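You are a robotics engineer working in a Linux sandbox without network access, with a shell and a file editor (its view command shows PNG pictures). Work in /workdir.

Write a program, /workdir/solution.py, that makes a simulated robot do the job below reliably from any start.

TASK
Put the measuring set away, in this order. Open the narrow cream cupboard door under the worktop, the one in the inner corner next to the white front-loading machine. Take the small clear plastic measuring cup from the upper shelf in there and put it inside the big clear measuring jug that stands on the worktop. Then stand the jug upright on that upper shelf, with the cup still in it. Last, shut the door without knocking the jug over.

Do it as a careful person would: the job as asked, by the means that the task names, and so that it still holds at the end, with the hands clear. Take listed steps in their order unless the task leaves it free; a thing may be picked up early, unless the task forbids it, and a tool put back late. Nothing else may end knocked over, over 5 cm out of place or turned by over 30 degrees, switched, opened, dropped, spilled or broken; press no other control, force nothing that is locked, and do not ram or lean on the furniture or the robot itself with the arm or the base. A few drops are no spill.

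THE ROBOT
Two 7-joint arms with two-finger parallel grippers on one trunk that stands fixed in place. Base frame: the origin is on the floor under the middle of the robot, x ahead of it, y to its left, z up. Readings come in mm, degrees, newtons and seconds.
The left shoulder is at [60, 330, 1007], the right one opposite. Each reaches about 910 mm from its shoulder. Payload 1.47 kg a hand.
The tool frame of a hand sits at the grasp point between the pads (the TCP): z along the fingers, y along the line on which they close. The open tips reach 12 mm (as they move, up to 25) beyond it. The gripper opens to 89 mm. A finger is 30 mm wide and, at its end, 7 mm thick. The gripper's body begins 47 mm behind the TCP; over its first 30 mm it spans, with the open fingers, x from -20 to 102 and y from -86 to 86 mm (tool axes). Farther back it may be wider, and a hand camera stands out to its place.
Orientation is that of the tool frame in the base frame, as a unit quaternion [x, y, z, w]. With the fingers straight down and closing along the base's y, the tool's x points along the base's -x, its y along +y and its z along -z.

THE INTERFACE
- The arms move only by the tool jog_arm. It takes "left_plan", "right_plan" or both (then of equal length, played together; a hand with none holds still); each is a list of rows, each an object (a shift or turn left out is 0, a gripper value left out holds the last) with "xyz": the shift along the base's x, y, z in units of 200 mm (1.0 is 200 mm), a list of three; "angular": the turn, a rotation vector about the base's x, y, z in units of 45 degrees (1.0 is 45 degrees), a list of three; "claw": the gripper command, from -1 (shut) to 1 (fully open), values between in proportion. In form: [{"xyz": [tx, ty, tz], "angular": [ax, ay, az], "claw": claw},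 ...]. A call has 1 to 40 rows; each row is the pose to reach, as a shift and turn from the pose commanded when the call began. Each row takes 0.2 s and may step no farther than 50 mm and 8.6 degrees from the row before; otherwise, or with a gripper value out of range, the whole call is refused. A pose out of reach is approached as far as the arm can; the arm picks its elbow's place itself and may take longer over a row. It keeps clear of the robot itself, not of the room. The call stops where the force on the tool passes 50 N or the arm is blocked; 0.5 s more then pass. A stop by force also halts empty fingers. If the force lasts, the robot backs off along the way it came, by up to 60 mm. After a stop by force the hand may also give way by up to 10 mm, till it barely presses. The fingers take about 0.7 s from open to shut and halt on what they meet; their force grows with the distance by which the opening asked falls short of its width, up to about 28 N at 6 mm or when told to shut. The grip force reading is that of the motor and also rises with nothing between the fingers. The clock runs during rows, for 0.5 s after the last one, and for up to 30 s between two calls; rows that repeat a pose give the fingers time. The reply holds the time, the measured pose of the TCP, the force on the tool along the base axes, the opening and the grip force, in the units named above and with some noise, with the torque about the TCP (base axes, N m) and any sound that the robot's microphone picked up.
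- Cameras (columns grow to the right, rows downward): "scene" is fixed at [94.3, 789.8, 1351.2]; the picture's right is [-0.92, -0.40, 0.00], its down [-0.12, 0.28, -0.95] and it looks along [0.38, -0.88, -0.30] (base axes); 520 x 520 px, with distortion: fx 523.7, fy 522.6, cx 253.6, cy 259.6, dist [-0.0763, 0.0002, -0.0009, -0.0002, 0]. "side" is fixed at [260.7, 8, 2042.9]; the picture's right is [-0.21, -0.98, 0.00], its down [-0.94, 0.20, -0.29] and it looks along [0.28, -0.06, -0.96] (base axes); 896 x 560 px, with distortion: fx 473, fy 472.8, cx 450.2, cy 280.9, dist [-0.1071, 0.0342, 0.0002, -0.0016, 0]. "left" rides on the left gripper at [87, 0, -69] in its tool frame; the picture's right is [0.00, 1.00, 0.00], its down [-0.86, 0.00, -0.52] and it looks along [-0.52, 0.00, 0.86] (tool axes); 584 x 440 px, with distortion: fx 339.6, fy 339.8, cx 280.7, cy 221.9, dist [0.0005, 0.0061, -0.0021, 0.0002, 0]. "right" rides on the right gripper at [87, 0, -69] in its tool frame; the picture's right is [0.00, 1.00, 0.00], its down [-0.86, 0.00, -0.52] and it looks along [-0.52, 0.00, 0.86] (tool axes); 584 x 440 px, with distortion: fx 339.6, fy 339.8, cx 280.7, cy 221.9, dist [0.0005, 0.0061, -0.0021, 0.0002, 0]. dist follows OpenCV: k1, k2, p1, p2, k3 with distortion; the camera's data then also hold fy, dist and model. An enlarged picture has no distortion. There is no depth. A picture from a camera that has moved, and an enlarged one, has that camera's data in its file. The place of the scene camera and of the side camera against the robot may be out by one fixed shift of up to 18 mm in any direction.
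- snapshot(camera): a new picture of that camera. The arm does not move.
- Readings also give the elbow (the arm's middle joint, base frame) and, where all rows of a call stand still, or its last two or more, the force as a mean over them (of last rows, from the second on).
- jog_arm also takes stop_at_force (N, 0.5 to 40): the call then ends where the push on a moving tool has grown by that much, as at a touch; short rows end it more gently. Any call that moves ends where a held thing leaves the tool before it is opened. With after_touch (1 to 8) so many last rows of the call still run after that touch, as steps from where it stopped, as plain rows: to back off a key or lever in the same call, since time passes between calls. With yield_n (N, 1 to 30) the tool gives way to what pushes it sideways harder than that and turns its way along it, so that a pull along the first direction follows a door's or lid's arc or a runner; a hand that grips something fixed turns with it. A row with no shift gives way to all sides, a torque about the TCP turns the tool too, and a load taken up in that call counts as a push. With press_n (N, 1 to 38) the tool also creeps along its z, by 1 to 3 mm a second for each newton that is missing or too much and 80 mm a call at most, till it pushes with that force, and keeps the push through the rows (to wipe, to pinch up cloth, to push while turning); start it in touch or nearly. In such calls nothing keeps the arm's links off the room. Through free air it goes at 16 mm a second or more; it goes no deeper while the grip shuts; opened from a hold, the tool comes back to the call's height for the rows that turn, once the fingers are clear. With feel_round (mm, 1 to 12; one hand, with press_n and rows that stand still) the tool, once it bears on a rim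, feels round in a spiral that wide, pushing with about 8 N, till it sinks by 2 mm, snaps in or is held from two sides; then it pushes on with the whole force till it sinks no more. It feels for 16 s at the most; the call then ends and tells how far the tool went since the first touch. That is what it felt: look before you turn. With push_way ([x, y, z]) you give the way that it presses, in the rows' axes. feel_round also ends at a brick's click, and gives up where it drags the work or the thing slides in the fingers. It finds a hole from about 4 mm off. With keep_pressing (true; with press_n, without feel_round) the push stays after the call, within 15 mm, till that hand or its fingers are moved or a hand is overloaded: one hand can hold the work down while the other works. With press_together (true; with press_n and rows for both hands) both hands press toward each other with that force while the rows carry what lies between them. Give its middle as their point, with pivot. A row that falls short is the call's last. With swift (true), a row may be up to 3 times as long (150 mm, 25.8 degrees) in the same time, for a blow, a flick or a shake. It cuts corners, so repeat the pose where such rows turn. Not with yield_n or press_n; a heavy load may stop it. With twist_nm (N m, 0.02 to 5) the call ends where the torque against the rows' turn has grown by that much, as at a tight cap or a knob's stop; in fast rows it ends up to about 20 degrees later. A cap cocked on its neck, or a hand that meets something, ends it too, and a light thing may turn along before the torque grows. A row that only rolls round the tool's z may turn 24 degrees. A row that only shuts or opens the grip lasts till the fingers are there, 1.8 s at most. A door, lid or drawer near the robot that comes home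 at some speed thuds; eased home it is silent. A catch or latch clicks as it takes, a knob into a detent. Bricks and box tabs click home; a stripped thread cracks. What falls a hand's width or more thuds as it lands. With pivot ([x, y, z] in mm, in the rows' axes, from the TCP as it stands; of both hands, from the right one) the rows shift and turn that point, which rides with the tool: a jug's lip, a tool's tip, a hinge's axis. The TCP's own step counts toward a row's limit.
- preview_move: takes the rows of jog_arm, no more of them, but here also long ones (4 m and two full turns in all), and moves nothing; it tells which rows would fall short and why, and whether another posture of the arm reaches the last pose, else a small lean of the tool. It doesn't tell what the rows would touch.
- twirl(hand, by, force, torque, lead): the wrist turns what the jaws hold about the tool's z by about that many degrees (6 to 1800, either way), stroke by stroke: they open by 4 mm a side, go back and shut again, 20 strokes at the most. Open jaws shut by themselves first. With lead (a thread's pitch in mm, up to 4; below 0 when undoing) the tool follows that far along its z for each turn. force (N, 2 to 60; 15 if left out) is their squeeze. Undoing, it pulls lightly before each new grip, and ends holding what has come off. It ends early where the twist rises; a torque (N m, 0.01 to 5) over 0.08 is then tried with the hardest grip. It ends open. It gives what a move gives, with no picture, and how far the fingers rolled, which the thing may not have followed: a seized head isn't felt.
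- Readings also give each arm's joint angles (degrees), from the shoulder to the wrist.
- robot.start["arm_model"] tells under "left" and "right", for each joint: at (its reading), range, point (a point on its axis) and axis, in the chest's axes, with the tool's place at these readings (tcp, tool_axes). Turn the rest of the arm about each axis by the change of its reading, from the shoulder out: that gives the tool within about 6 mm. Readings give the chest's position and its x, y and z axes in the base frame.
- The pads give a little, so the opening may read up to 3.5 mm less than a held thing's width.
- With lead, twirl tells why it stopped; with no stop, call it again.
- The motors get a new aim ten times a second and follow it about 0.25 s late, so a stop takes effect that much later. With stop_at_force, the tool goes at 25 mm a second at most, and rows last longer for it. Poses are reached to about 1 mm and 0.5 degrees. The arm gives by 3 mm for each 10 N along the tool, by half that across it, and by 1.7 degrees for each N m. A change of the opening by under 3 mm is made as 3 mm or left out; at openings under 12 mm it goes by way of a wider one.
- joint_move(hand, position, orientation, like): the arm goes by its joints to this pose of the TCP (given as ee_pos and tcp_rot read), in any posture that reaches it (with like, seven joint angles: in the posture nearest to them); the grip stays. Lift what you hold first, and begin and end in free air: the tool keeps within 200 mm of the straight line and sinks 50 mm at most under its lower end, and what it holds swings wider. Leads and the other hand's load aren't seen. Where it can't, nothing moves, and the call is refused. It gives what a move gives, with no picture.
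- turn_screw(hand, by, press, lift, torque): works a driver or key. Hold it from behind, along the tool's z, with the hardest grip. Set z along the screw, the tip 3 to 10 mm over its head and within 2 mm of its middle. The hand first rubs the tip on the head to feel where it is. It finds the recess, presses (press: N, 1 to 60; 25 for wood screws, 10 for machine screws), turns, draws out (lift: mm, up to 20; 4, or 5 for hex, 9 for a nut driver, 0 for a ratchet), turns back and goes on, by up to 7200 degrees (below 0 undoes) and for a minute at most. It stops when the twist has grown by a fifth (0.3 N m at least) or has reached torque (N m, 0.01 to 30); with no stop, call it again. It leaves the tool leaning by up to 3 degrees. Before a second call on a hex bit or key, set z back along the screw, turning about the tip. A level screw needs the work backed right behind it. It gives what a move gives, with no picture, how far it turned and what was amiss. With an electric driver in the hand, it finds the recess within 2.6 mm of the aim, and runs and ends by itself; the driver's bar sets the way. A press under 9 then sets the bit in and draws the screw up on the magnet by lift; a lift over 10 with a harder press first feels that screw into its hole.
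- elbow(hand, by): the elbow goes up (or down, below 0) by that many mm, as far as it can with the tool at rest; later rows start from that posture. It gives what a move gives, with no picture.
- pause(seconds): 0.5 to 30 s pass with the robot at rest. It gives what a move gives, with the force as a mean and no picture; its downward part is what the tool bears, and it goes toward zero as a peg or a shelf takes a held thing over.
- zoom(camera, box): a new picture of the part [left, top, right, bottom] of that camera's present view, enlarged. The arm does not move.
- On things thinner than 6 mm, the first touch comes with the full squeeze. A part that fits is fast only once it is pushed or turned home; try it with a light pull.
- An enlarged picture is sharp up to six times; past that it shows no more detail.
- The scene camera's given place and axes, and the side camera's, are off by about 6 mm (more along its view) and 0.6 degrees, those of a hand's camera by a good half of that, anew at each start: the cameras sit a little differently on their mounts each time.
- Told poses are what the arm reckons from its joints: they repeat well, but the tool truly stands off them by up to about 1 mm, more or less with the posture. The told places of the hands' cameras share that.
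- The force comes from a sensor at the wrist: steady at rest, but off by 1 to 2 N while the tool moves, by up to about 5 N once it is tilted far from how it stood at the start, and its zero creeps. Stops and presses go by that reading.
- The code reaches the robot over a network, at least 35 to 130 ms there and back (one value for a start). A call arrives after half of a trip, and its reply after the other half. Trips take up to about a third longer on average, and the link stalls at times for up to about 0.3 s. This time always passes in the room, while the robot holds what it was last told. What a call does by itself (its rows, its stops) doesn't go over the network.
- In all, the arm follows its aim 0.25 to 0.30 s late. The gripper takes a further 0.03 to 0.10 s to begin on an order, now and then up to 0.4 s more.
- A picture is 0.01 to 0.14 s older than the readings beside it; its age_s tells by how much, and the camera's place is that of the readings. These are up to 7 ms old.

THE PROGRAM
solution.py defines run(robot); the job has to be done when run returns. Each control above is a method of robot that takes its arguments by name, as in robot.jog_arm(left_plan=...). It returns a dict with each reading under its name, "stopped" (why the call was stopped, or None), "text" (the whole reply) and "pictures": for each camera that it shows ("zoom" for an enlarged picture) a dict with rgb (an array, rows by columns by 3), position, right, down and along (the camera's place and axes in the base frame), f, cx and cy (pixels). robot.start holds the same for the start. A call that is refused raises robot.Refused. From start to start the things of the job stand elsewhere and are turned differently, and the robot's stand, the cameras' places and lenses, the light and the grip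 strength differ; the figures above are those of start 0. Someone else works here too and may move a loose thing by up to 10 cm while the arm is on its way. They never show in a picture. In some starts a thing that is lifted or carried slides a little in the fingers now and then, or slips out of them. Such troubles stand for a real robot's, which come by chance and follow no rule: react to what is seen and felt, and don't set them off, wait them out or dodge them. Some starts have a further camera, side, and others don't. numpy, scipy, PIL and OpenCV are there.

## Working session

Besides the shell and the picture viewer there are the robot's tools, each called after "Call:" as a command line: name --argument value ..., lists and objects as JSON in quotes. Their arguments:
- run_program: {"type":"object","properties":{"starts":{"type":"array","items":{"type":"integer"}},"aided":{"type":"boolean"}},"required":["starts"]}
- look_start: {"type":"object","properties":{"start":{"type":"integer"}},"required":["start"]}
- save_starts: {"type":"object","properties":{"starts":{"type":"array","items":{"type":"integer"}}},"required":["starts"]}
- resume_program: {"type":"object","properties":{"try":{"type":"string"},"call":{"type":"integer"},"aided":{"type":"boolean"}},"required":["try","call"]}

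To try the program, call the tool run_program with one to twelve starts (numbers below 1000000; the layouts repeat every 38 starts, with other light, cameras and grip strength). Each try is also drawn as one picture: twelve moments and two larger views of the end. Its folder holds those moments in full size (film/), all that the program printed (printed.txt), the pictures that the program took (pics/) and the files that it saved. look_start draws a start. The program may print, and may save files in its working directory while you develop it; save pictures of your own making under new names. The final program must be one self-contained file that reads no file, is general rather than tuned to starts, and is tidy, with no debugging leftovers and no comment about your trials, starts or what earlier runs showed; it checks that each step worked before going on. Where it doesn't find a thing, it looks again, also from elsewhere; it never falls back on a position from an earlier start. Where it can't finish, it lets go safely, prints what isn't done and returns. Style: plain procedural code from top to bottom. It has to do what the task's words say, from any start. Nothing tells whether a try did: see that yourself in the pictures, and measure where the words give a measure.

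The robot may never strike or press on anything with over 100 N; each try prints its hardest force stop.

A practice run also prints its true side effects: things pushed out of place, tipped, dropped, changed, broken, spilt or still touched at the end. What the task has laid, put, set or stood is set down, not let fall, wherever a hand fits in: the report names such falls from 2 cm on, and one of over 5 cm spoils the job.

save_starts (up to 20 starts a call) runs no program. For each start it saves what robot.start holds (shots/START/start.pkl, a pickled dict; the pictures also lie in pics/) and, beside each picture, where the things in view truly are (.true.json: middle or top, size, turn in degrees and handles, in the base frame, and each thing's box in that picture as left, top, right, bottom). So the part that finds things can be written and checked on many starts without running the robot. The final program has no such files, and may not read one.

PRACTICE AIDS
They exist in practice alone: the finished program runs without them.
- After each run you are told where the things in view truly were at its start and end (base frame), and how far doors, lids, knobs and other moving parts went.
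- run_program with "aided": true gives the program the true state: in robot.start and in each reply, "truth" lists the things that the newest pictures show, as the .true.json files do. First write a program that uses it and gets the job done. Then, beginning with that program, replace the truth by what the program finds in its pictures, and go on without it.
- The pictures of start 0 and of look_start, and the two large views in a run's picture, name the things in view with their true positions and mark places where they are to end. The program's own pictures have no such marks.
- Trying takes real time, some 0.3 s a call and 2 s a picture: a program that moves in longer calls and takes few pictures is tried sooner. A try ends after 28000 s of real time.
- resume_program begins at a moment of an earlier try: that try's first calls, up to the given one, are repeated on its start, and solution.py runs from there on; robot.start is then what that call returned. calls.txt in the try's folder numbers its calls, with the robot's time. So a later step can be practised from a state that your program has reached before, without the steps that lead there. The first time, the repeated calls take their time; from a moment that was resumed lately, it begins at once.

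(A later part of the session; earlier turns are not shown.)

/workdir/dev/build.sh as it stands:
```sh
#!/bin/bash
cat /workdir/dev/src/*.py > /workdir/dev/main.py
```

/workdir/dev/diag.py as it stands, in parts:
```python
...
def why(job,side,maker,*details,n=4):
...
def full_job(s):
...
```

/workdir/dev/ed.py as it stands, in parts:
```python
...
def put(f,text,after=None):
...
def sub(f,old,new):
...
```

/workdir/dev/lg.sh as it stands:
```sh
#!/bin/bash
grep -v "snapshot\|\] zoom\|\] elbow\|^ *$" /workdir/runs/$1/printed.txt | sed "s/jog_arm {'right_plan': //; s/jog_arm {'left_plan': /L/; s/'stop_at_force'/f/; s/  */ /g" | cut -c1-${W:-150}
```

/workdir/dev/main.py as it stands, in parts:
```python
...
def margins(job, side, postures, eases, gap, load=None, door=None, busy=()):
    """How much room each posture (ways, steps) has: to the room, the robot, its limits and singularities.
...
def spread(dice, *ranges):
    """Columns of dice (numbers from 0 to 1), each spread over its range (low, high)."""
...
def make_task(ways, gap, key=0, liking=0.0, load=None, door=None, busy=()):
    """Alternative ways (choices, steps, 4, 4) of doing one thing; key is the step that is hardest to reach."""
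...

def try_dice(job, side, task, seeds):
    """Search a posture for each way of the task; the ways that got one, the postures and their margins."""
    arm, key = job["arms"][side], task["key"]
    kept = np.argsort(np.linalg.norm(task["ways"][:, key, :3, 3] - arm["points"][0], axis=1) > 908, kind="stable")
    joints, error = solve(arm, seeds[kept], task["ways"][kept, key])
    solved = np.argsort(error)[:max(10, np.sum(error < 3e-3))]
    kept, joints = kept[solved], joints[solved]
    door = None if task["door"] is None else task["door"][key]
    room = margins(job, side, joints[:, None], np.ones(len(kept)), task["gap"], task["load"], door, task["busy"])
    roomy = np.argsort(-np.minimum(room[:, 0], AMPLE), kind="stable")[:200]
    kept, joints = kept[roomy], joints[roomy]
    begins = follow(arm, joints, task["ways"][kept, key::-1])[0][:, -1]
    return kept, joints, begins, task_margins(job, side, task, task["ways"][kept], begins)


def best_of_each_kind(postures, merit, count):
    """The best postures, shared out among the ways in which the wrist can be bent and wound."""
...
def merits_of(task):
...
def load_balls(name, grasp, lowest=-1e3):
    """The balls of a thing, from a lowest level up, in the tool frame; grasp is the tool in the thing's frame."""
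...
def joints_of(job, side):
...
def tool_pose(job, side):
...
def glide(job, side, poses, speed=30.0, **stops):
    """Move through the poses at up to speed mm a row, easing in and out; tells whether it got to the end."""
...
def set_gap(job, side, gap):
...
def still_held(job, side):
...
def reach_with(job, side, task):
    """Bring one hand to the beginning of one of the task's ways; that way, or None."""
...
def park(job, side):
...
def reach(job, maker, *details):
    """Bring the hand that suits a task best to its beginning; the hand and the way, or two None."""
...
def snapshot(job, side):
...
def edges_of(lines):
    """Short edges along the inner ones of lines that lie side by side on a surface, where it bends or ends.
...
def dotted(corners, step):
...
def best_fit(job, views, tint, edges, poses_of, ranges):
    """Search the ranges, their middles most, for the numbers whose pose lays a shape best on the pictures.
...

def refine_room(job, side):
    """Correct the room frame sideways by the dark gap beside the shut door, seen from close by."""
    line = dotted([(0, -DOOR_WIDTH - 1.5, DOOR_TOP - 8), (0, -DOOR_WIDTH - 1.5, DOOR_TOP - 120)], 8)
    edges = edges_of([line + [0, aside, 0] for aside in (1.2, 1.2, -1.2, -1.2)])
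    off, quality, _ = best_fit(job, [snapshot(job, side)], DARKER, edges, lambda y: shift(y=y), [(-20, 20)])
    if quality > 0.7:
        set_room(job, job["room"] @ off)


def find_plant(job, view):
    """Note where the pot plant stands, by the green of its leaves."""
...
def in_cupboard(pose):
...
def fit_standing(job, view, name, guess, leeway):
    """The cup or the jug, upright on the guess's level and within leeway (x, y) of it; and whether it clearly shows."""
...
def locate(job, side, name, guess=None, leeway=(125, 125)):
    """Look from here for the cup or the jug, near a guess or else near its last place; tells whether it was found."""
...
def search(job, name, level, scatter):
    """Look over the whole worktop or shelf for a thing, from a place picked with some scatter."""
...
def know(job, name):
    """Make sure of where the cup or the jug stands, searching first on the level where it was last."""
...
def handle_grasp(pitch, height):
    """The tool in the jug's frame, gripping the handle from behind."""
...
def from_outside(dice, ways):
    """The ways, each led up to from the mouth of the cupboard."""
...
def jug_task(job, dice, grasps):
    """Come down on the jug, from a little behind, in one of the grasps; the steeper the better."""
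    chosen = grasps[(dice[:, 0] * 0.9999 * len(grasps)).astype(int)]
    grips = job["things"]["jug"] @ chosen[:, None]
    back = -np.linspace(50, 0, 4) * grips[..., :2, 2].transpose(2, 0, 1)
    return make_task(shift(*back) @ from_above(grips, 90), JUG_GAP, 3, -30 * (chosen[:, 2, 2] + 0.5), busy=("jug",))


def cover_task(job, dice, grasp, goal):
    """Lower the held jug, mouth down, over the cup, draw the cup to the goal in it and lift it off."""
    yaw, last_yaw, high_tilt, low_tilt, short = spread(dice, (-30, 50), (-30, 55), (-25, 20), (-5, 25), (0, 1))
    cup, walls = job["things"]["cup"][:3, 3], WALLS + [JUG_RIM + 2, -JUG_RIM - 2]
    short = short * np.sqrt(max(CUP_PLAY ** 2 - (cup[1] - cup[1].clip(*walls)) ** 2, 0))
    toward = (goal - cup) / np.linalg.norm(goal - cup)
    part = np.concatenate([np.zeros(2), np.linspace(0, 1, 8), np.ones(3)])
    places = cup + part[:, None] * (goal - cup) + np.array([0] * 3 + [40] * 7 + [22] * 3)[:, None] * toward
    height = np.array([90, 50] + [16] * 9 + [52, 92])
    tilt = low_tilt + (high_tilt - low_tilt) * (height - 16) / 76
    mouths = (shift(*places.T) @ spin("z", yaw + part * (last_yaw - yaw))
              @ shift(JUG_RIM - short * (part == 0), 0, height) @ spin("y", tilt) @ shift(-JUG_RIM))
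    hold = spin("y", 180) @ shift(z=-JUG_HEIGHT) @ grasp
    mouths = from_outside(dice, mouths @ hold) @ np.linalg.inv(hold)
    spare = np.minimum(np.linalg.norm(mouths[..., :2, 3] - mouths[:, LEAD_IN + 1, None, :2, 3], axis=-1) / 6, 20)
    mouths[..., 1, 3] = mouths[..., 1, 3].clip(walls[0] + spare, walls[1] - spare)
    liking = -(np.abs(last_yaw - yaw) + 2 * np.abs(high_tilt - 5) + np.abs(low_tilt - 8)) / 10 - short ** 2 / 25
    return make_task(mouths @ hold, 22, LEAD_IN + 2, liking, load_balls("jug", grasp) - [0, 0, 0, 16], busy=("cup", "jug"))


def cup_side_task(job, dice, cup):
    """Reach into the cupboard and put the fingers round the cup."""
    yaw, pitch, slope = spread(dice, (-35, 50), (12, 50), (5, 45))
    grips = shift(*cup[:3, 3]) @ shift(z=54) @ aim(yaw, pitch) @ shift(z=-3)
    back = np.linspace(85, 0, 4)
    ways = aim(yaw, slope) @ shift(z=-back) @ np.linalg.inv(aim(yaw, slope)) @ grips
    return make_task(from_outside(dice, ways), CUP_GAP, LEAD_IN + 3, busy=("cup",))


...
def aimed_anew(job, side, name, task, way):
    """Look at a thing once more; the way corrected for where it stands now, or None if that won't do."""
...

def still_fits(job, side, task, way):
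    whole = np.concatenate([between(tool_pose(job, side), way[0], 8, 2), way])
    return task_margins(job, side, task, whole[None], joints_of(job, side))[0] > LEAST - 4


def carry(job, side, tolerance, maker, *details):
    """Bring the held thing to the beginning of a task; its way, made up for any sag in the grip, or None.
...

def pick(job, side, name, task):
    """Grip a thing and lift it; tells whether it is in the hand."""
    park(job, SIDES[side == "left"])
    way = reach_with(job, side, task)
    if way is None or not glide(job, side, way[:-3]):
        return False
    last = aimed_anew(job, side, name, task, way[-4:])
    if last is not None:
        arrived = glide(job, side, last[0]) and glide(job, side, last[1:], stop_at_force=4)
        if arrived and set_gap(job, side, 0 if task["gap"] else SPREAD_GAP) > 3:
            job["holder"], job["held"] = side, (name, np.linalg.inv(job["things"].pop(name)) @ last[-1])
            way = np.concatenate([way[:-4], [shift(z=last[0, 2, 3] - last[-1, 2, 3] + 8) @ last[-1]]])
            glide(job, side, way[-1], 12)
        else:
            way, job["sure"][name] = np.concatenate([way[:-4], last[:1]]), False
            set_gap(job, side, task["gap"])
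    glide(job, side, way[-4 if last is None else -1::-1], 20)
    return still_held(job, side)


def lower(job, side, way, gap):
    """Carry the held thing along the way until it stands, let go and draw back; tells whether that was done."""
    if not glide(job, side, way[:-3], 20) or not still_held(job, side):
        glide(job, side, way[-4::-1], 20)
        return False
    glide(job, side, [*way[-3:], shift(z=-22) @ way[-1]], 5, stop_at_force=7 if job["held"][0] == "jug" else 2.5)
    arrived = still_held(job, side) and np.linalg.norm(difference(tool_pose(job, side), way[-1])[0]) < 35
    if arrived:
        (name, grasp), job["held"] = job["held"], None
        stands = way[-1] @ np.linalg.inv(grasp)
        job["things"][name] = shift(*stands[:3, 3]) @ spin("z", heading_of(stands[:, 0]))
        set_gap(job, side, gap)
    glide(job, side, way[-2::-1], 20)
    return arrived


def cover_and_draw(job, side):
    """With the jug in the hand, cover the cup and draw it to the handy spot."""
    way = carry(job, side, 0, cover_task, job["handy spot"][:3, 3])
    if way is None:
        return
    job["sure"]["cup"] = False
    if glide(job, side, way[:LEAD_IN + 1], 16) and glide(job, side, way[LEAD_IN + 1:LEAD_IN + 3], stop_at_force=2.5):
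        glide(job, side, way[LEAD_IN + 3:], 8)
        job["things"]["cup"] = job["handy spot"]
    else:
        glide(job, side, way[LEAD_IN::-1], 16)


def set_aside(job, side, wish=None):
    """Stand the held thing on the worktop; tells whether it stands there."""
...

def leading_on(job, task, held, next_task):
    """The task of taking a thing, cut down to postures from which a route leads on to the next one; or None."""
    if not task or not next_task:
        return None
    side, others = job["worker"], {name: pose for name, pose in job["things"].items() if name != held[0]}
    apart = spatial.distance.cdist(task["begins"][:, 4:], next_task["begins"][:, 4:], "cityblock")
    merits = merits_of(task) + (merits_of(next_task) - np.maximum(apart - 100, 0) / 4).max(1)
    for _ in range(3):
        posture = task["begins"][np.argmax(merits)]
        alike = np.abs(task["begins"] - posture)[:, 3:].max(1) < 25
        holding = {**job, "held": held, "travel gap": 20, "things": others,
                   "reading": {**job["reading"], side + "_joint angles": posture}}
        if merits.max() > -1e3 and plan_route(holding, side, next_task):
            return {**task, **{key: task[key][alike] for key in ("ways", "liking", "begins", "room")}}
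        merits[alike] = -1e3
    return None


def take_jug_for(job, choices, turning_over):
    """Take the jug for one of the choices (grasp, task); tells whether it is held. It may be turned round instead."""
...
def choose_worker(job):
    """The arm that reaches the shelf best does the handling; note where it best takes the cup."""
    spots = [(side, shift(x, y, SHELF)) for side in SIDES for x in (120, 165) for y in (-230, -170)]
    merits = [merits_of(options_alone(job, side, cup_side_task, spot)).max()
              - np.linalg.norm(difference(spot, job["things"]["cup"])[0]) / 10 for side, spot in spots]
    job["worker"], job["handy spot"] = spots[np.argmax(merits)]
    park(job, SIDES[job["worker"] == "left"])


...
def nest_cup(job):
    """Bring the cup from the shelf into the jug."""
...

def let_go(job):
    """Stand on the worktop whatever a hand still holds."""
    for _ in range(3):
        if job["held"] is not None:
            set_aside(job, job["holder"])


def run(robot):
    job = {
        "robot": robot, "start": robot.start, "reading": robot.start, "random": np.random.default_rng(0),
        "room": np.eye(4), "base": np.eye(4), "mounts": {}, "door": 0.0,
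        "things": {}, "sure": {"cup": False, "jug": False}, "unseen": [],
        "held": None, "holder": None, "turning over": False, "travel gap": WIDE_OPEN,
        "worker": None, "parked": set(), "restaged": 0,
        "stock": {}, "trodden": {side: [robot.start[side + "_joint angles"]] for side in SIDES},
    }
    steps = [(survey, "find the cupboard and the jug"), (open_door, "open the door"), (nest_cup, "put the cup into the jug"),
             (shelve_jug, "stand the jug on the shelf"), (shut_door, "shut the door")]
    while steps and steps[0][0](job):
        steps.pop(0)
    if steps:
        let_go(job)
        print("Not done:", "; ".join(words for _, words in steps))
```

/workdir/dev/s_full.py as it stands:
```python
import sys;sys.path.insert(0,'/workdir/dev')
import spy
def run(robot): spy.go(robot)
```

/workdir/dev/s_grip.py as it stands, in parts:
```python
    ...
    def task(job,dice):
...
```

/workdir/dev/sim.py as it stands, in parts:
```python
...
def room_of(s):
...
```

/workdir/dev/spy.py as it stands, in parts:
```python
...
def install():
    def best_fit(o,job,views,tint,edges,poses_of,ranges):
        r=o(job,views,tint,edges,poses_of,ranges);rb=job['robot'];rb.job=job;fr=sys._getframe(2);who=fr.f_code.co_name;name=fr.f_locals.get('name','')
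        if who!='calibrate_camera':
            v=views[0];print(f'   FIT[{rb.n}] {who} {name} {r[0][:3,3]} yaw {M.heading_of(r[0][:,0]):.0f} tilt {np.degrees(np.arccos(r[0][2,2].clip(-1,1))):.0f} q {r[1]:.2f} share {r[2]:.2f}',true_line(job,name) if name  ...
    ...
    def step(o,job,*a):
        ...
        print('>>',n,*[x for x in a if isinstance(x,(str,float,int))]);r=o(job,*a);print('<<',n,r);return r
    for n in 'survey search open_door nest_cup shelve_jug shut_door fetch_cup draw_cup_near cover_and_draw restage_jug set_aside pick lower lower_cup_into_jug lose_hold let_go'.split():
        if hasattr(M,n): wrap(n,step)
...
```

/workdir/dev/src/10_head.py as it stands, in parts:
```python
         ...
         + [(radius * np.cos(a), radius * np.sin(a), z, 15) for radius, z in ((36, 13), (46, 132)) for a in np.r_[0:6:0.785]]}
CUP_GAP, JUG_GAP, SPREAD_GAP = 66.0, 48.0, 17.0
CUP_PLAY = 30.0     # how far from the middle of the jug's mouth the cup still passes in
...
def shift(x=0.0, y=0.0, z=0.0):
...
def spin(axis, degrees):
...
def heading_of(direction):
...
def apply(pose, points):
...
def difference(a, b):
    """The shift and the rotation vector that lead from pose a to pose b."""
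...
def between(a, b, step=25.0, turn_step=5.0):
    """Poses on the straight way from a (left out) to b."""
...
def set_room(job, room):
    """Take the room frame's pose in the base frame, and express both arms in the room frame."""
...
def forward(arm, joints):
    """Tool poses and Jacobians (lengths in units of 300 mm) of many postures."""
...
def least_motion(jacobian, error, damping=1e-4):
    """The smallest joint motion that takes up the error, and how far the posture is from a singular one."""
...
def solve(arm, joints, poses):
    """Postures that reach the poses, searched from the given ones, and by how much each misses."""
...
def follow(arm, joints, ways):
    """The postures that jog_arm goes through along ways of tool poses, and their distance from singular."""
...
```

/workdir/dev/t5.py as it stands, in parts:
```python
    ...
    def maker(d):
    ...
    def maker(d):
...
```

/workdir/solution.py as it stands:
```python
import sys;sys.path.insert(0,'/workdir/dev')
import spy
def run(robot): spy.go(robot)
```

View /workdir/dev/m1.png

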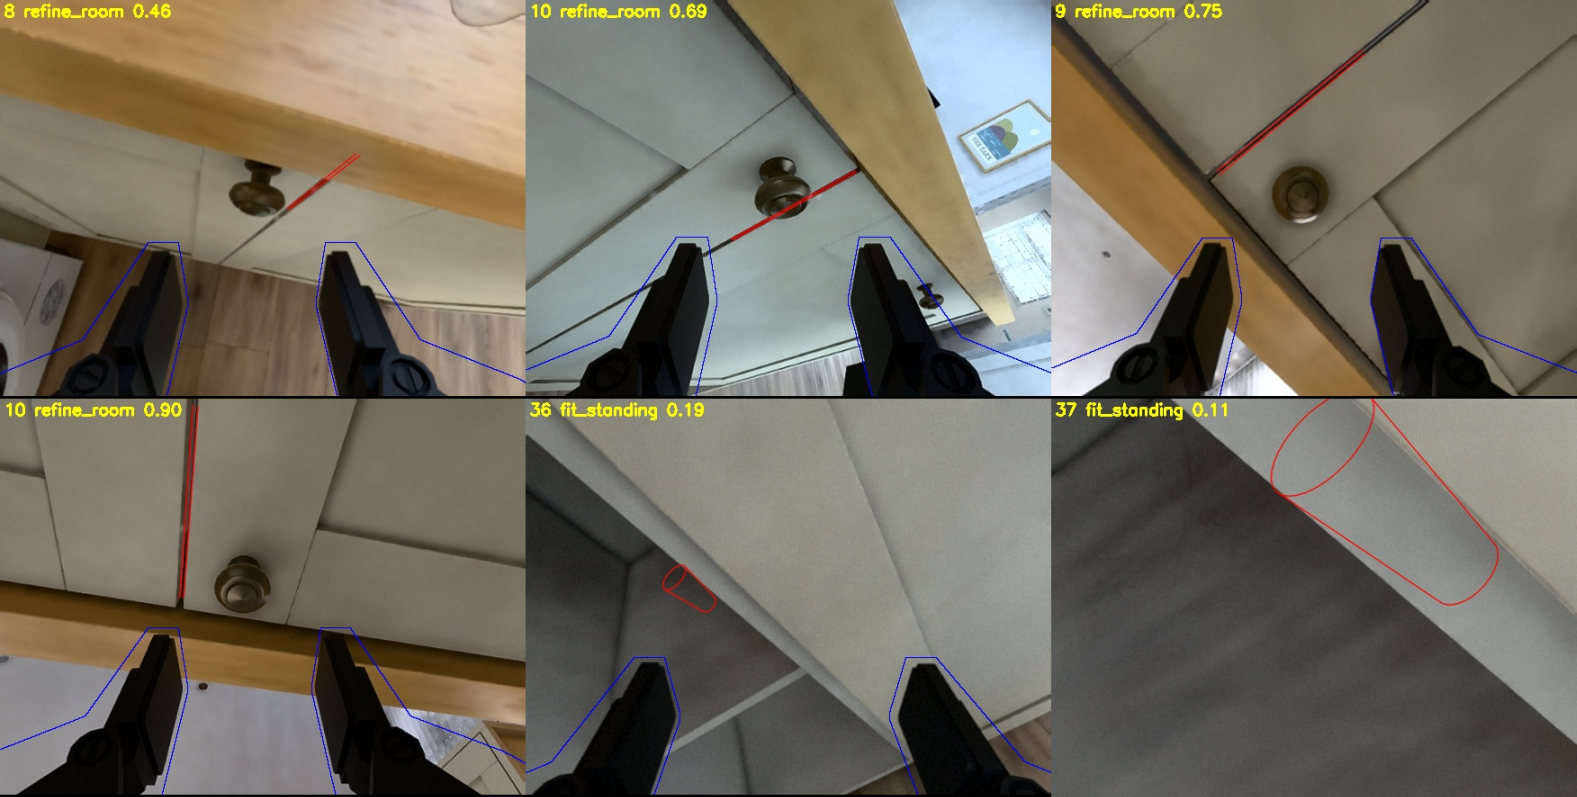

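```bash
cd /workdir/dev; python - <<'E'
from ed import *
sub('60','shift(JUG_RIM - short * (part == 0), 0, height)','shift(JUG_RIM - (short + (90 - height) ** 2 / 550) * (part == 0), 0, height)')
sub('60','back = -np.linspace(50, 0, 4) * grips','back = -np.array([50, 25, 0, 0]) * grips')
put('60','''
def cup_side_task(job, dice, cup):
    """Reach into the cupboard and put the fingers round the cup; the last bit goes straight down."""
    yaw, pitch, slope = spread(dice, (-35, 50), (12, 50), (0, 40))
    grips = shift(*cup[:3, 3]) @ shift(z=[68, 68, 68, 54]) @ aim(yaw, pitch) @ shift(z=-3)
    ways = aim(yaw, slope) @ shift(z=[-85, -42, 0, 0]) @ np.linalg.inv(aim(yaw, slope)) @ grips
    return make_task(from_outside(dice, ways), CUP_GAP, LEAD_IN + 3, busy=("cup",))
''')
put('30','''
def retreat(job, side, way, speed=20.0):
    """Go back along a way, from wherever on it the hand is."""
    nearest = np.argmin(np.linalg.norm(difference(tool_pose(job, side), way)[0], axis=1))
    glide(job, side, way[max(nearest - 1, 0)::-1], speed)
''',after='glide')
put('70','''
def pick(job, side, name, task):
    """Grip a thing and lift it; tells whether it is in the hand."""
    park(job, SIDES[side == "left"])
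    way = reach_with(job, side, task)
    if way is None:
        return False
    last = aimed_anew(job, side, name, task, way[-4:]) if glide(job, side, way[:-3]) else None
    if last is not None:
        arrived = glide(job, side, last[0]) and glide(job, side, last[1:], stop_at_force=4)
        if arrived and set_gap(job, side, 0 if task["gap"] else SPREAD_GAP) > 3:
            job["holder"], job["held"] = side, (name, np.linalg.inv(job["things"].pop(name)) @ last[-1])
        else:
            job["sure"][name] = False
            set_gap(job, side, task["gap"])
        retreat(job, side, last, 12)
    if len(way) > 4:
        retreat(job, side, way[:-3])
    return still_held(job, side)
''')
sub('70','''        glide(job, side, way[-4::-1], 20)
        return False''','''        retreat(job, side, way)
        return False''')
sub('70','''    glide(job, side, way[-2::-1], 20)
    return arrived''','''    retreat(job, side, way)
    return arrived''')
sub('70','glide(job, side, way[LEAD_IN::-1], 16)','retreat(job, side, way[:LEAD_IN + 3], 16)')
put('48','''
def refine_room(job, side):
    """Correct the room frame, across the line of sight, by the dark gap beside the shut door seen from close by."""
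    line = dotted([(0, -DOOR_WIDTH - 1.5, DOOR_TOP - 30), (0, -DOOR_WIDTH - 1.5, DOOR_TOP - 160)], 8)
    edges, view = edges_of([line + [0, aside, 0] for aside in (1.2, 1.2, -1.2, -1.2)]), snapshot(job, side)
    x, y = spin("z", heading_of(line[0] - view["pose"][:3, 3]))[:2, 1]
    off, quality, _ = best_fit(job, [view], DARKER, edges, lambda by: shift(by * x, by * y), [(-16, 16)])
    if quality > 0.5:
        set_room(job, job["room"] @ off)
''')
E
sed -i 's/for p,h,b in \[.*\]:/for p,h,b in [(-6,55,0),(-10,44,0),(-20,44,0),(-30,44,0)]:/; s/;print(.    .,np.round.*$//' h1.py
export OMP_NUM_THREADS=1; python h1.py 2 9 > /tmp/a & python h1.py 19 12 > /tmp/b; wait; cat /tmp/a /tmp/b | sed 's/trunk.*self2=[0-9@-]*//' | cut -c1-200
cat > c20.py <<'E'
import sys,glob,pickle,numpy as np,sim,main as M,re
np.set_printoptions(precision=1,suppress=True)
bf=M.best_fit
def b(*a): r=bf(*a);print(round(r[1],2),end=' ');return r
M.best_fit=b
for f in sorted(glob.glob('/workdir/runs/*/w*_refine_room.pkl')):
    s=int(re.search(r'start(\d+)',f).group(1))%38;T=np.linalg.inv(sim.room_of(s));P=np.array([[0,-369,850.]])
    v=pickle.load(open(f,'rb'));M.snapshot=lambda j,s:v;M.set_room=lambda j,r:j.update(room=r);job={'room':v['room'],'random':np.random.default_rng(0)};M.refine_room(job,0)
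    print(s,(M.apply(T@v['room'],P)-P)[0,:2],(M.apply(T@job['room'],P)-P)[0,:2])
E
python c20.py
```

```text
2 (-6, 55, 0) right 8 room=8@8  limit=27@9 ease=8@9 ball 31 p [159.0, -257.0, 644.0] z [0.95, 0.27, -0.13] [19, 105, -51, 32, -80, 31, -31]
2 (-10, 44, 0) right 16 room=16@9  limit=34@9 ease=16@9 ball 31 p [154.0, -256.0, 647.0] z [0.96, 0.25, -0.15] [21, 103, -48, 36, -81, 31, -31]
2 (-20, 44, 0) right 17 room=17@9  limit=17@19 ease=17@9 ball 30 p [148.0, -252.0, 640.0] z [0.94, 0.22, -0.26] [25, 106, -66, 39, -45, 20, -48]
2 (-30, 44, 0) right 9 room=9@9  limit=36@9 ease=9@9 ball 28 p [146.0, -244.0, 641.0] z [0.89, 0.16, -0.42] [20, 102, -52, 35, -35, 21, -69]
9 (-6, 55, 0) right -20 room=-20@9  limit=20@9 ease=-7@9 ball 29 p [212.0, -295.0, 644.0] z [0.99, 0.07, -0.13] [-152, -105, 160, 25, -80, 61, -50]
9 (-10, 44, 0) right -15 room=-15@8  limit=23@9 ease=-6@9 ball 30 p [207.0, -294.0, 648.0] z [0.99, 0.05, -0.15] [-150, -104, 159, 26, -76, 61, -51]
9 (-20, 44, 0) right -17 room=-17@9  limit=28@9 ease=-2@10 ball 29 p [202.0, -291.0, 639.0] z [0.97, 0.03, -0.26] [-147, -103, 146, 30, -55, 54, -56]
9 (-30, 44, 0) right -24 room=-24@9  limit=4@7 ease=-8@9 ball 29 p [203.0, -286.0, 641.0] z [0.91, -0.02, -0.43] [-141, -110, 102, 29, 13, 48, -80]
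19 (-6, 55, 0) right -7 room=-7@9  limit=-5@7 ease=0@10 ball 26 p [271.0, -274.0, 667.0] z [0.95, -0.15, -0.27] [-149, -110, 103, 35, 1, 45, -72]
19 (-10, 44, 0) right -1 room=-1@9  limit=0@7 ease=-0@9 ball 26 p [266.0, -272.0, 669.0] z [0.95, -0.17, -0.28] [-148, -109, 104, 35, 0, 47, -72]
19 (-20, 44, 0) right 2 room=2@9  limit=17@9 ease=3@9 ball 30 p [253.0, -270.0, 652.0] z [0.93, -0.16, -0.33] [-148, -106, 114, 36, -8, 46, -71]
19 (-30, 44, 0) right -2 room=-2@9  limit=17@9 ease=5@9 ball 26 p [247.0, -268.0, 641.0] z [0.89, -0.16, -0.43] [-148, -106, 113, 36, 2, 45, -77]
12 (-6, 55, 0) right 36 room=38@10  limit=52@7 ease=36@8 ball 44 p [203.0, -260.0, 652.0] z [0.97, -0.16, -0.18] [41, 93, -34, 52, -55, 60, -46]
12 (-10, 44, 0) right 41 room=43@9  limit=54@7 ease=41@7 ball 26 p [197.0, -261.0, 655.0] z [0.97, -0.15, -0.19] [42, 91, -34, 56, -56, 58, -44]
12 (-20, 44, 0) right 41 room=41@7  limit=46@9 ease=41@9 ball 27 p [199.0, -259.0, 643.0] z [0.94, -0.16, -0.28] [50, 99, -54, 56, -23, 48, -58]
12 (-30, 44, 0) right 32 room=32@8  limit=32@7 ease=49@9 ball 27 p [193.0, -256.0, 641.0] z [0.89, -0.16, -0.42] [55, 101, -63, 62, 3, 41, -74]
1.4 21 [-0.5  0.4] [-0.6  0.2]
0.75 22 [0.  3.5] [-2.8 -0.1]
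1.22 4 [ 0.7 -1.1] [ 0.6 -1.2]
1.13 5 [-0.1 -0.3] [-0.5 -3.1]
1.02 10 [0.4 2.5] [-0.2 -0. ]
0.98 11 [-1.3  1.7] [-1.5 -1.2]
1.09 12 [-1.7  1. ] [-1.1  1.7]
1.01 13 [0.9 1.8] [0.9 0.7]
0.62 15 [2.5 2.9] [-1.9 -0.7]
0.73 17 [0.9 0.7] [0.9 1.6]
1.23 26 [-1.3  1.9] [-1.4  0.6]
0.96 3 [1.9 3.6] [ 1.1 -2.1]
1.16 37 [0.5 5.6] [0.4 0.3]
0.95 6 [ 2.4 -0.8] [ 2.3 -1. ]
1.14 7 [2.1 2.5] [ 1.4 -1.2]
1.16 8 [0.6 2.9] [-0.3 -2.6]
```

```bash
cd /workdir; W=200 dev/lg.sh 028_start12 | grep -B12 -A14 "<< pick False"; grep -l "left the\|slip" runs/*/printed.txt | head
```

```text
 [44] 1} t 129.3 p [ 111.5 -209. 672.5] F [-0.8 0.2 -1.6] gap 47.6 
 [45] 3} t 130.6 p [ 110.8 -227.9 671.9] F [-0.6 0.5 -1.7] gap 47.6 
 [46] 17} t 134.6 p [-343.2 -305.9 626.3] F [-0.4 0.1 -0.5] gap 47.6 
 [47] 22} t 139.6 p [-221.9 -457.2 1210.5] F [-0.1 -0.1 -0.2] gap 47.6 
 [48] 19} t 144.0 p [ 23.1 -398.9 1152. ] F [-0.1 -0.1 0.5] gap 47.6 
 [49] 1} t 144.9 p [ 22.3 -398.6 1150.7] F [ 0.1 -0.3 0. ] gap 47.6 
 FIT[50] fit_standing jug [ 80.7 -395. 936. ] yaw 131 tilt 0 q 0.74 share 0.94 | true [ 82.5 -396.5] z 936.0 yaw 132 tilt 0
 [51] 1} t 146.7 p [ 20.7 -397.9 1151.5] F [-0.1 -0.1 0. ] gap 47.6 
 [52] 6, f: 4} t 151.0 p [ 26.1 -406.1 1061.5] F [-0.1 -0.1 0. ] gap 47.6 
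 [53] 1} t 152.2 p [ 25.1 -405.9 1061.7] F [-0.1 -0.2 0. ] gap 0.0 
 [54] 1} t 153.4 p [ 25.2 -406. 1061.7] F [-0.1 -0.2 -0.1] gap 48.0 
 [55] 7} t 155.4 p [ 20.4 -398.1 1151. ] F [ 0.2 -0.1 -0.2] gap 48.0 
<< pick False
<< restage_jug None
<< draw_cup_near True
<< fetch_cup True
>> search jug 936.0 0
 options left look_task (537, 100) 0.4
 options right look_task (554, 107) 0.3
 route right 554 ([44], 460) 0.2
 [56] 1} t 157.5 p [ 20.5 -398.2 1150.6] F [ 0.1 -0.2 -0.3] gap 88.8 
 [57] 17} t 161.7 p [-197.5 -319. 1374.5] F [-0.8 0.1 -1.7] gap 88.8 
 FIT[59] fit_standing jug [ 116.5 -340.9 936. ] yaw 131 tilt 0 q 0.60 share 1.00 | true [ 112. -341.5] z 936.0 yaw 131 tilt 0
 FIT[60] fit_standing jug [ 115.1 -341.3 936. ] yaw 130 tilt 0 q 0.66 share 1.00 | true [ 112. -341.5] z 936.0 yaw 131 tilt 0
<< search None
>> fetch_cup
 options right cup_side_task None 0.4
runs/020_start22/printed.txt
runs/022_start4/printed.txt
runs/023_start4/printed.txt
```

```bash
cd /workdir/dev; python - <<'E'
from ed import *
put('20','''
def make_task(ways, gap, key=0, liking=0.0, load=None, door=None, busy=(), slack=0.0):
    """Alternative ways (choices, steps, 4, 4) of doing one thing.

    Key is the step that is hardest to reach; slack is by how much a step may fall short of the usual margins.
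    """
    return {"ways": ways, "gap": gap, "key": key, "liking": np.ravel(liking) + np.zeros(len(ways)),
            "load": load, "door": door, "busy": busy, "slack": slack}

def task_margins(job, side, task, ways, joints):
    """The least margin along each way when it is begun in the given posture."""
    postures, eases = follow(job["arms"][side], joints, ways)
    room = margins(job, side, postures, eases, task["gap"], task["load"], task["door"], task["busy"]) + task["slack"]
    return np.minimum(room.min(1), margins(job, side, postures[:, :1], eases[:, :1], task["gap"], task["load"])[:, 0])

def options(job, side, maker, *details):
    """Breed ways in which this arm can do a task, each with a posture to begin in; None if there are none."""
    random = job["random"]
    dice, seeds = random.random((2000, DICE)), random.uniform(*job["arms"][side]["range"], (2000, 7))
    stock = job["stock"].get((side, maker), np.zeros((0, DICE + 7)))[-300:]
    dice[:len(stock)], seeds[:len(stock)] = stock[:, :DICE], stock[:, DICE:]
    pool, bests = [], [-1e3] * 3
    for generation in range(40):
        task = maker(job, dice, *details)
        kept, joints, begins, room = try_dice(job, side, task, seeds)
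        pool.append((dice[kept], joints, begins, room, task["ways"][kept], task["liking"][kept]))
        dice, joints, begins, room, ways, liking = (np.concatenate(part) for part in zip(*pool))
        merit = 2 * np.minimum(room, AMPLE) + (liking - liking.max()) * (room.max() > 2 * LEAST)
        parents = best_of_each_kind(joints, merit + random.gumbel(0, 3, len(room)), 30)
        job["stock"][side, maker] = np.vstack([stock, np.hstack([dice, joints])[parents]])
        bests.append(room.max())
        plenty = generation > 1 and np.sum(room > AMPLE) > 120 or generation > 10 and bests[-1] > 2 * LEAST
        if plenty or bests[-1] + 5 * (bests[-1] - bests[-4]) < generation - 45:
            break
        parents, strays = np.resize(parents, 200), random.random((2, 200, 1)) ** 1.5
        dice = 1 - np.abs(1 - np.abs(dice[parents] + random.normal(size=(200, DICE)) * 0.15 * strays[0]))
        seeds = joints[parents] + random.normal(size=(200, 7)) * 20 * strays[1]
    good = room > LEAST
    if not good.any():
        return None
    return {**task, "ways": ways[good], "liking": liking[good], "begins": begins[good], "room": room[good]}
''')
sub('60','''    return make_task(mouths @ hold, 22, LEAD_IN + 2, liking, load_balls("jug", grasp) - [0, 0, 0, 16], busy=("cup", "jug"))''',
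'''    deepest = np.abs(np.arange(mouths.shape[1]) - LEAD_IN - 1) < 3
    return make_task(mouths @ hold, HANDLE_WIDTH, LEAD_IN + 2, liking, load_balls("jug", grasp) - [0, 0, 0, 16],
                     busy=("cup", "jug"), slack=slack * deepest)''')
sub('60','def cover_task(job, dice, grasp, goal):','def cover_task(job, dice, grasp, slack):')
sub('60','draw the cup to the goal in it','draw the cup to the handy spot in it')
sub('60','''    cup, walls = job["things"]["cup"][:3, 3], WALLS + [JUG_RIM + 2, -JUG_RIM - 2]''','''    cup, goal, walls = job["things"]["cup"][:3, 3], job["handy spot"][:3, 3], WALLS + [JUG_RIM + 2, -JUG_RIM - 2]''')
sub('10','CUP_GAP, JUG_GAP, SPREAD_GAP = 66.0, 48.0, 17.0','CUP_GAP, JUG_GAP, SPREAD_GAP, HANDLE_WIDTH = 66.0, 48.0, 17.0, 22.0')
put('70','''
def grip(job, side, name, gap):
    """Shut the fingers on a thing, or spread shut ones in it; tells whether they met it where they should."""
    if set_gap(job, side, 0 if gap else SPREAD_GAP) < (33 if gap == CUP_GAP else 3):
        return False
    if name == "cup":
        return True
    seen, clearly = fit_standing(job, snapshot(job, side), name, job["things"][name], (100, 100))
    return not clearly or np.linalg.norm(difference(seen, job["things"][name])[0]) < 15
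''',after='carry')
sub('70','''set_gap(job, side, 0 if task["gap"] else SPREAD_GAP) > 3:''','''grip(job, side, name, task["gap"]):''')
put('70','''
def cover_and_draw(job, side, slack):
    """With the jug in the hand, cover the cup and draw it to the handy spot."""
    way = carry(job, side, 0, cover_task, slack)
    if way is None:
        return
    job["sure"]["cup"] = False
    if (glide(job, side, way[:LEAD_IN + 1], 12) and glide(job, side, way[LEAD_IN + 1], 5, stop_at_force=3)
            and glide(job, side, way[LEAD_IN + 2], 5, stop_at_force=6)):
        glide(job, side, way[LEAD_IN + 3:], 8)
        job["things"]["cup"] = job["handy spot"]
    else:
        retreat(job, side, way[:LEAD_IN + 3], 12)

def look_closely_at_cup(job, side):
    """Find the cup anew, from nearer by and in line with the middle of the doorway."""
    cup = job["things"]["cup"][:3, 3] + [0, 0, CUP_HEIGHT / 2]
    yaws = heading_of(cup - [-60, WALLS.mean() - 30, 0]) + np.array([-12, 12])
    if reach_with(job, side, options(job, side, look_task, cup, (230, 420), yaws, (25, 60))) is not None:
        locate(job, side, "cup")
    return job["sure"]["cup"]

def draw_cup_near(job, slack):
    """Borrow the jug to draw the cup to where the fingers get round it; False if even the jug doesn't reach it."""
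    side = job["worker"]
    choices = handle_choices(job, [(10, 65), (-6, 55), (-15, 44)], cover_task, slack)
    if choices and look_closely_at_cup(job, side) and take_jug_for(job, choices, True):
        cover_and_draw(job, side, slack)
        if still_held(job, side):
            set_aside(job, side)
    job["turning over"] = False
    return bool(choices)

def fetch_cup(job):
    """Take the cup from the shelf and stand it on the worktop; False if it is out of all reach."""
    side, cup = job["worker"], job["things"]["cup"]
    task = options(job, side, cup_side_task, cup)
    if merits_of(task).max() < 2.4 * LEAST and draw_cup_near(job, 0):
        return True
    if not task:
        return draw_cup_near(job, 1.2 * LEAST)
    held = "cup", np.linalg.inv(cup) @ task["ways"][np.argmax(task["room"]), -1]
    if pick(job, side, "cup", leading_on(job, task, held, options(job, side, worktop_task, held[1], "cup"))):
        set_aside(job, side)
    return True

def shelve_jug(job):
    """Stand the jug on the upper shelf."""
    side, choices = job["worker"], handle_choices(job, [(20, 80), (35, 90), (50, 100)], shelf_task)
    for _ in range(6 if choices else 0):
        if job["held"] is not None or not know(job, "jug"):
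            return False
        if take_jug_for(job, choices, False):
            way = carry(job, side, 15, shelf_task)
            if way is not None and lower(job, side, way, JUG_GAP):
                return (locate(job, side, "jug") or know(job, "jug")) and in_cupboard(job["things"]["jug"])
            if still_held(job, side):
                set_aside(job, side)
    return False
''')
put('70','''
def handle_choices(job, holds, maker, *details):
    """Of the holds (pitch, height) on the handle, those that let the worker do a task: each grasp with its options."""
    choices = [(grasp, options(job, job["worker"], maker, grasp, *details)) for grasp in handle_grasp(*np.transpose(holds))]
    return [choice for choice in choices if choice[1]]
''',after='leading_on')
E
cat > t20.py <<'E'
"""offline flow test with a kinematic stand-in"""
from diag import *
import sys,io,contextlib
np.set_printoptions(precision=0,suppress=True,linewidth=200)
pr=M.plan_route
def plan(job,side,task):
    r=pr(job,side,task)
    if not r: print('X',end='')
    return r
M.plan_route=plan
def loc(job,side,name,*a): job['sure'][name]=True;return True
M.locate=loc
M.measure_grasp=lambda job,side:True
M.cup_on_fingers=lambda job,side:True
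M.snapshot=lambda job,side:None
M.fit_standing=lambda job,v,n,g,l:(g,True)
hc=M.handle_choices
def h(job,holds,maker,*d):
    r=hc(job,holds,maker,*d);print(' '+maker.__name__[:5],[round(t['room'].max()) for g,t in r],end='');return r
M.handle_choices=h
pk=M.pick
def pick(job,side,name,task):
    job['robot'].width=42 if task and task['gap']==66 else 8;print('|'+side[0].upper()+name,'' if task else 'NOTASK',end='');return pk(job,side,name,task)
M.pick=pick
for s in [int(a) for a in sys.argv[1:]]:
    job=full_job(s%38);job['random']=np.random.default_rng(s);job['worker']=None;job['sure']={'cup':True,'jug':True};t=time.time();o=io.StringIO()
    with contextlib.redirect_stdout(o): ok=M.nest_cup(job) and M.shelve_jug(job)
    print(s,ok,round(job['robot'].r['clock']),round(time.time()-t),o.getvalue()[:260],flush=True)
E
export OMP_NUM_THREADS=1; echo 2 19 9 11 13 15 | tr ' ' '\n' | xargs -P2 -I{} sh -c 'timeout 280 python t20.py {} 2>&1 | tail -n 3'
```

```text
2 False 8 9  cover [] cover []
9 False 8 32  cover [] cover []
19 True 241 85  cover [] cover [13]|Rjug |Rcup |Rcup  shelf [30, 30, 30]|Rjug 
11 True 317 63  cover [38, 39, 40]|Rjug  cover [38, 38, 40]|Rjug |Rcup |Rcup  shelf [30, 30, 30]|Rjug 
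13 True 345 64  cover [47, 51, 46]|Ljug  cover [52, 50, 50]|Ljug |Lcup |Lcup  shelf [30, 30, 30]|Ljug 
15 True 225 44  cover [37, 36, 37]|Rjug |Rcup |Rcup  shelf [30, 30, 30]|Rjug 
```

```bash
cd /workdir/dev; python - <<'E'
from ed import *
put('70','''
def still_fits(job, side, task, way):
    whole, task = np.concatenate([between(tool_pose(job, side), way[0], 8, 2), way]), {**task, "slack": np.max(task["slack"])}
    return task_margins(job, side, task, whole[None], joints_of(job, side))[0] > LEAST - 4
''')
E
cat > h2.py <<'E'
from diag import *
import sys,inspect
exec(inspect.getsource(M.options).replace('    good = room','    print(np.round(bests[3:]).astype(int).tolist()) if maker is cover_task else 0\n    good = room'),M.__dict__)
for s in map(int,sys.argv[1:]):
    job=full_job(s%38);job['random']=np.random.default_rng(s);job['sure']={};M.choose_worker(job);print(job['handy spot'][:2,3])
    M.handle_choices(job,[(10,65),(-6,55),(-15,44)],M.cover_task,0)
E
export OMP_NUM_THREADS=1; python h2.py 2 40 > /tmp/a & python h2.py 78 12 > /tmp/b; wait; cat /tmp/a /tmp/b
```

```text
[ 165. -230.]
[-666, -525, -451, -451, -451]
[-506, -506, -506, -506]
[-697, -572, -572, -572, -572]
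[ 165. -230.]
[-459, -295, -295, -295, -295]
[-465, -465, -427, -427]
[-625, -459, -459, -459, -459]
[ 165. -230.]
[-630, -540, -317, -317, -317, -317]
[-349, -349, -349, -349]
[-453, -453, -409, -409]
[ 165. -230.]
[4, 12, 17, 23, 28, 31, 33, 35, 36, 37, 37, 37]
[3, 4, 25, 25, 31, 31, 33, 34, 34, 34, 34, 34]
[10, 25, 35, 38, 38, 38, 38, 38, 38]
```

```bash
cd /workdir/dev; python - <<'E'
from ed import *
put('20','''
def try_dice(job, side, task, seeds):
    """Search a posture for each way of the task; the ways that got one, the postures and their margins."""
    arm, key = job["arms"][side], task["key"]
    joints, error = solve(arm, seeds, task["ways"][:, key])
    kept = np.argsort(error)[:max(30, np.sum(error < 3e-3))]
    ease = least_motion(forward(arm, joints[kept])[1], np.zeros(6))[1] - 3 * error[kept]
    door = None if task["door"] is None else task["door"][key]
    at_key = margins(job, side, joints[kept, None], ease, task["gap"], task["load"], door, task["busy"])[:, 0]
    roomy = np.argsort(-np.minimum(at_key, AMPLE), kind="stable")[:200]
    kept = kept[roomy]
    begins = follow(arm, joints[kept], task["ways"][kept, key::-1])[0][:, -1]
    room = np.maximum(task_margins(job, side, task, task["ways"][kept], begins), np.minimum(at_key[roomy], AMPLE) - 60)
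    return kept, joints[kept], begins, room
''')
E
export OMP_NUM_THREADS=1; python h2.py 2 40 > /tmp/a & python h2.py 78 19 > /tmp/b; wait; cat /tmp/a /tmp/b
```

```text
[ 165. -230.]
[-383, -334, -334, -334]
[-347, -298, -298, -298]
[-386, -386, -386, -386]
[ 165. -230.]
[-399, -399, -323, -323, -323, -323]
[-364, -364, -297, -297, -297, -297]
[-388, -330, -330, -330, -330]
[ 165. -230.]
[-369, -343, -343, -343]
[-364, -364, -316, -316]
[-312, -312, -312, -312]
[ 165. -230.]
[-55, -39, -32, -31, -31, -31, -30, -30, -29, -29, -29, -26, -26, -26, -25, -25, -25, -24, -24, -24, -24, -24, -24, -24]
[-37, -29, -29, -20, -17, -17, -14, -12, -12, -12, -10, -10, -10, -9, -9, -9, -9, -9, -8, -8, -8, -8, -8, -7, -7, -7, -7, -7, -7, -7, -7, -7, -7, -7, -7, -7, -6, -6, -6, -6]
[-21, -17, -16, -13, -12, -8, -8, -6, -4, -2, -2, -2, -2, -2, 0, 0, 0, 1, 1, 1, 1, 1, 1, 1, 1, 1, 1, 1, 1, 1, 1, 1, 1, 1, 1, 1, 1, 1, 1, 1]
```

```bash
cd /workdir/dev; python - <<'E'
from ed import *
sub('20','[:max(30, np.sum(error < 3e-3))]','[:max(200, np.sum(error < 3e-3))]')
sub('20','[1] - 3 * error[kept]','[1] - error[kept]')
E
export OMP_NUM_THREADS=1; python h2.py 2 40 > /tmp/a & python h2.py 78 116 > /tmp/b; wait; cat /tmp/a /tmp/b; python - <<'E'
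from diag import *
job=full_job(2);job['sure']={};M.choose_worker(job);print(job['worker'],job['parked'])
for sd in M.SIDES:
  for x in (120,165):
    for y in (-230,-170): print(x,y,end=' ');why(job,sd,M.cup_side_task,M.shift(x,y,533),n=1)
E
```

```text
[ 165. -230.]
[-332, -316, -311, -309]
[-307, -305, -294, -294]
[-300, -295, -295, -295]
[ 165. -230.]
[-317, -311, -311, -310]
[-302, -299, -299, -299]
[-295, -295, -295, -295]
[ 165. -230.]
[-322, -317, -311, -311]
[-300, -299, -299, -299]
[-296, -296, -296, -296]
[ 165. -230.]
[-326, -316, -316, -314]
[-301, -300, -300, -300]
[-298, -296, -293, -293]
left {'right'}
120 -230 left -281 room=-225@6 trunk=-34@5 other=188@0 self1=264@0 self2=171@3 limit=-155@0 ease=-749@0 ball 55 p [117.0, -231.0, 588.0] z [0.86, 0.44, -0.24] [33, 94, 4, 44, 159, 57, 149]
120 -170 left -287 room=-38@0 trunk=-14@9 other=312@2 self1=336@7 self2=180@5 limit=-71@9 ease=-287@10 ball 32 p [118.0, -170.0, 589.0] z [0.8, -0.12, -0.58] [43, 138, 100, -1, -17, 35, -76]
165 -230 left -328 room=-84@2 trunk=6@3 other=349@0 self1=340@10 self2=178@4 limit=-74@10 ease=-328@10 ball 55 p [162.0, -229.0, 588.0] z [0.92, -0.25, -0.3] [-153, -137, 77, 2, 146, 11, -75]
165 -170 left -346 room=-92@0 trunk=11@3 other=372@0 self1=351@0 self2=182@2 limit=-48@3 ease=-346@10 ball 53 p [163.0, -171.0, 589.0] z [0.74, 0.23, -0.63] [41, 130, -89, 19, 26, 28, 61]
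120 -230 right 9 room=9@9 trunk=132@10 other=274@0 self1=340@1 self2=176@7 limit=9@10 ease=11@10 ball 28 p [118.0, -231.0, 589.0] z [0.81, 0.17, -0.56] [17, 111, -61, 22, -2, 24, 88]
120 -170 right -66 room=22@9 trunk=-41@5 other=277@0 self1=207@0 self2=171@0 limit=-246@0 ease=-394@10 ball 30 p [118.0, -171.0, 588.0] z [0.82, 0.47, -0.34] [-7, 101, 41, 40, -162, 41, 127]
165 -230 right -59 room=-200@9 trunk=-66@0 other=391@10 self1=196@0 self2=94@10 limit=-265@0 ease=-857@10 ball 52 p [163.0, -231.0, 589.0] z [0.74, 0.28, -0.62] [-135, -65, 140, 96, -11, -63, 76]
165 -170 right -105 room=-498@9 trunk=-11@8 other=435@8 self1=200@0 self2=149@0 limit=-50@8 ease=-82@9 ball 50 p [163.0, -171.0, 588.0] z [0.83, 0.44, -0.35] [11, 128, 63, 17, -166, 19, 111]
```

```bash
cd /workdir/dev; python - <<'E'
from ed import *
sub('20','[:max(200, np.sum(error < 3e-3))]','[:max(100, np.sum(error < 3e-3))]')
sub('70','for x in (120, 165) for y in (-230, -170)]','for x in (90, 125, 160) for y in (-240, -175)]')
E
export OMP_NUM_THREADS=1; echo 2 40 78 116 19 57 | tr ' ' '\n' | xargs -P2 -I{} sh -c 'timeout 280 python t20.py {} 2>&1 | tail -n 3'
```

```text
40 True 230 65  cover [20]|Rjug |Rcup |Rcup  shelf [30, 30, 30]|Rjug 
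2 True 243 69  cover [20]|Rjug |Rcup |Rcup  shelf [30, 30, 30]|Rjug 
116 True 249 63  cover [20]|Rjug |Rcup |Rcup  shelf [30, 30, 30]|Rjug 
78 True 254 67  cover [20]|Rjug |Rcup |Rcup  shelf [30, 30, 30]|Rjug 
57 True 250 82  cover [] cover [13]|Rjug |Rcup |Rcup  shelf [30, 30, 30]|Rjug 
19 True 276 86  cover [] cover [13]|Rjug |Rcup |Rcup  shelf [30, 30, 30]|Rjug 
```

```bash
cd /workdir/dev; python - <<'E'
from ed import *
put('80','''
def worked(job, step):
    try:
        return step(job)
    except job["robot"].Refused as refusal:
        print("The robot refused a call:", refusal)
        return False
''',after='let_go')
sub('80','while steps and steps[0][0](job):','while steps and worked(job, steps[0][0]):')
sub('80','        let_go(job)\n','        worked(job, let_go)\n')
E
sed -i "s/lose_hold let_go'/lose_hold let_go grip'/" spy.py; cp s_full.py ../solution.py
```

```text
(no output)
```

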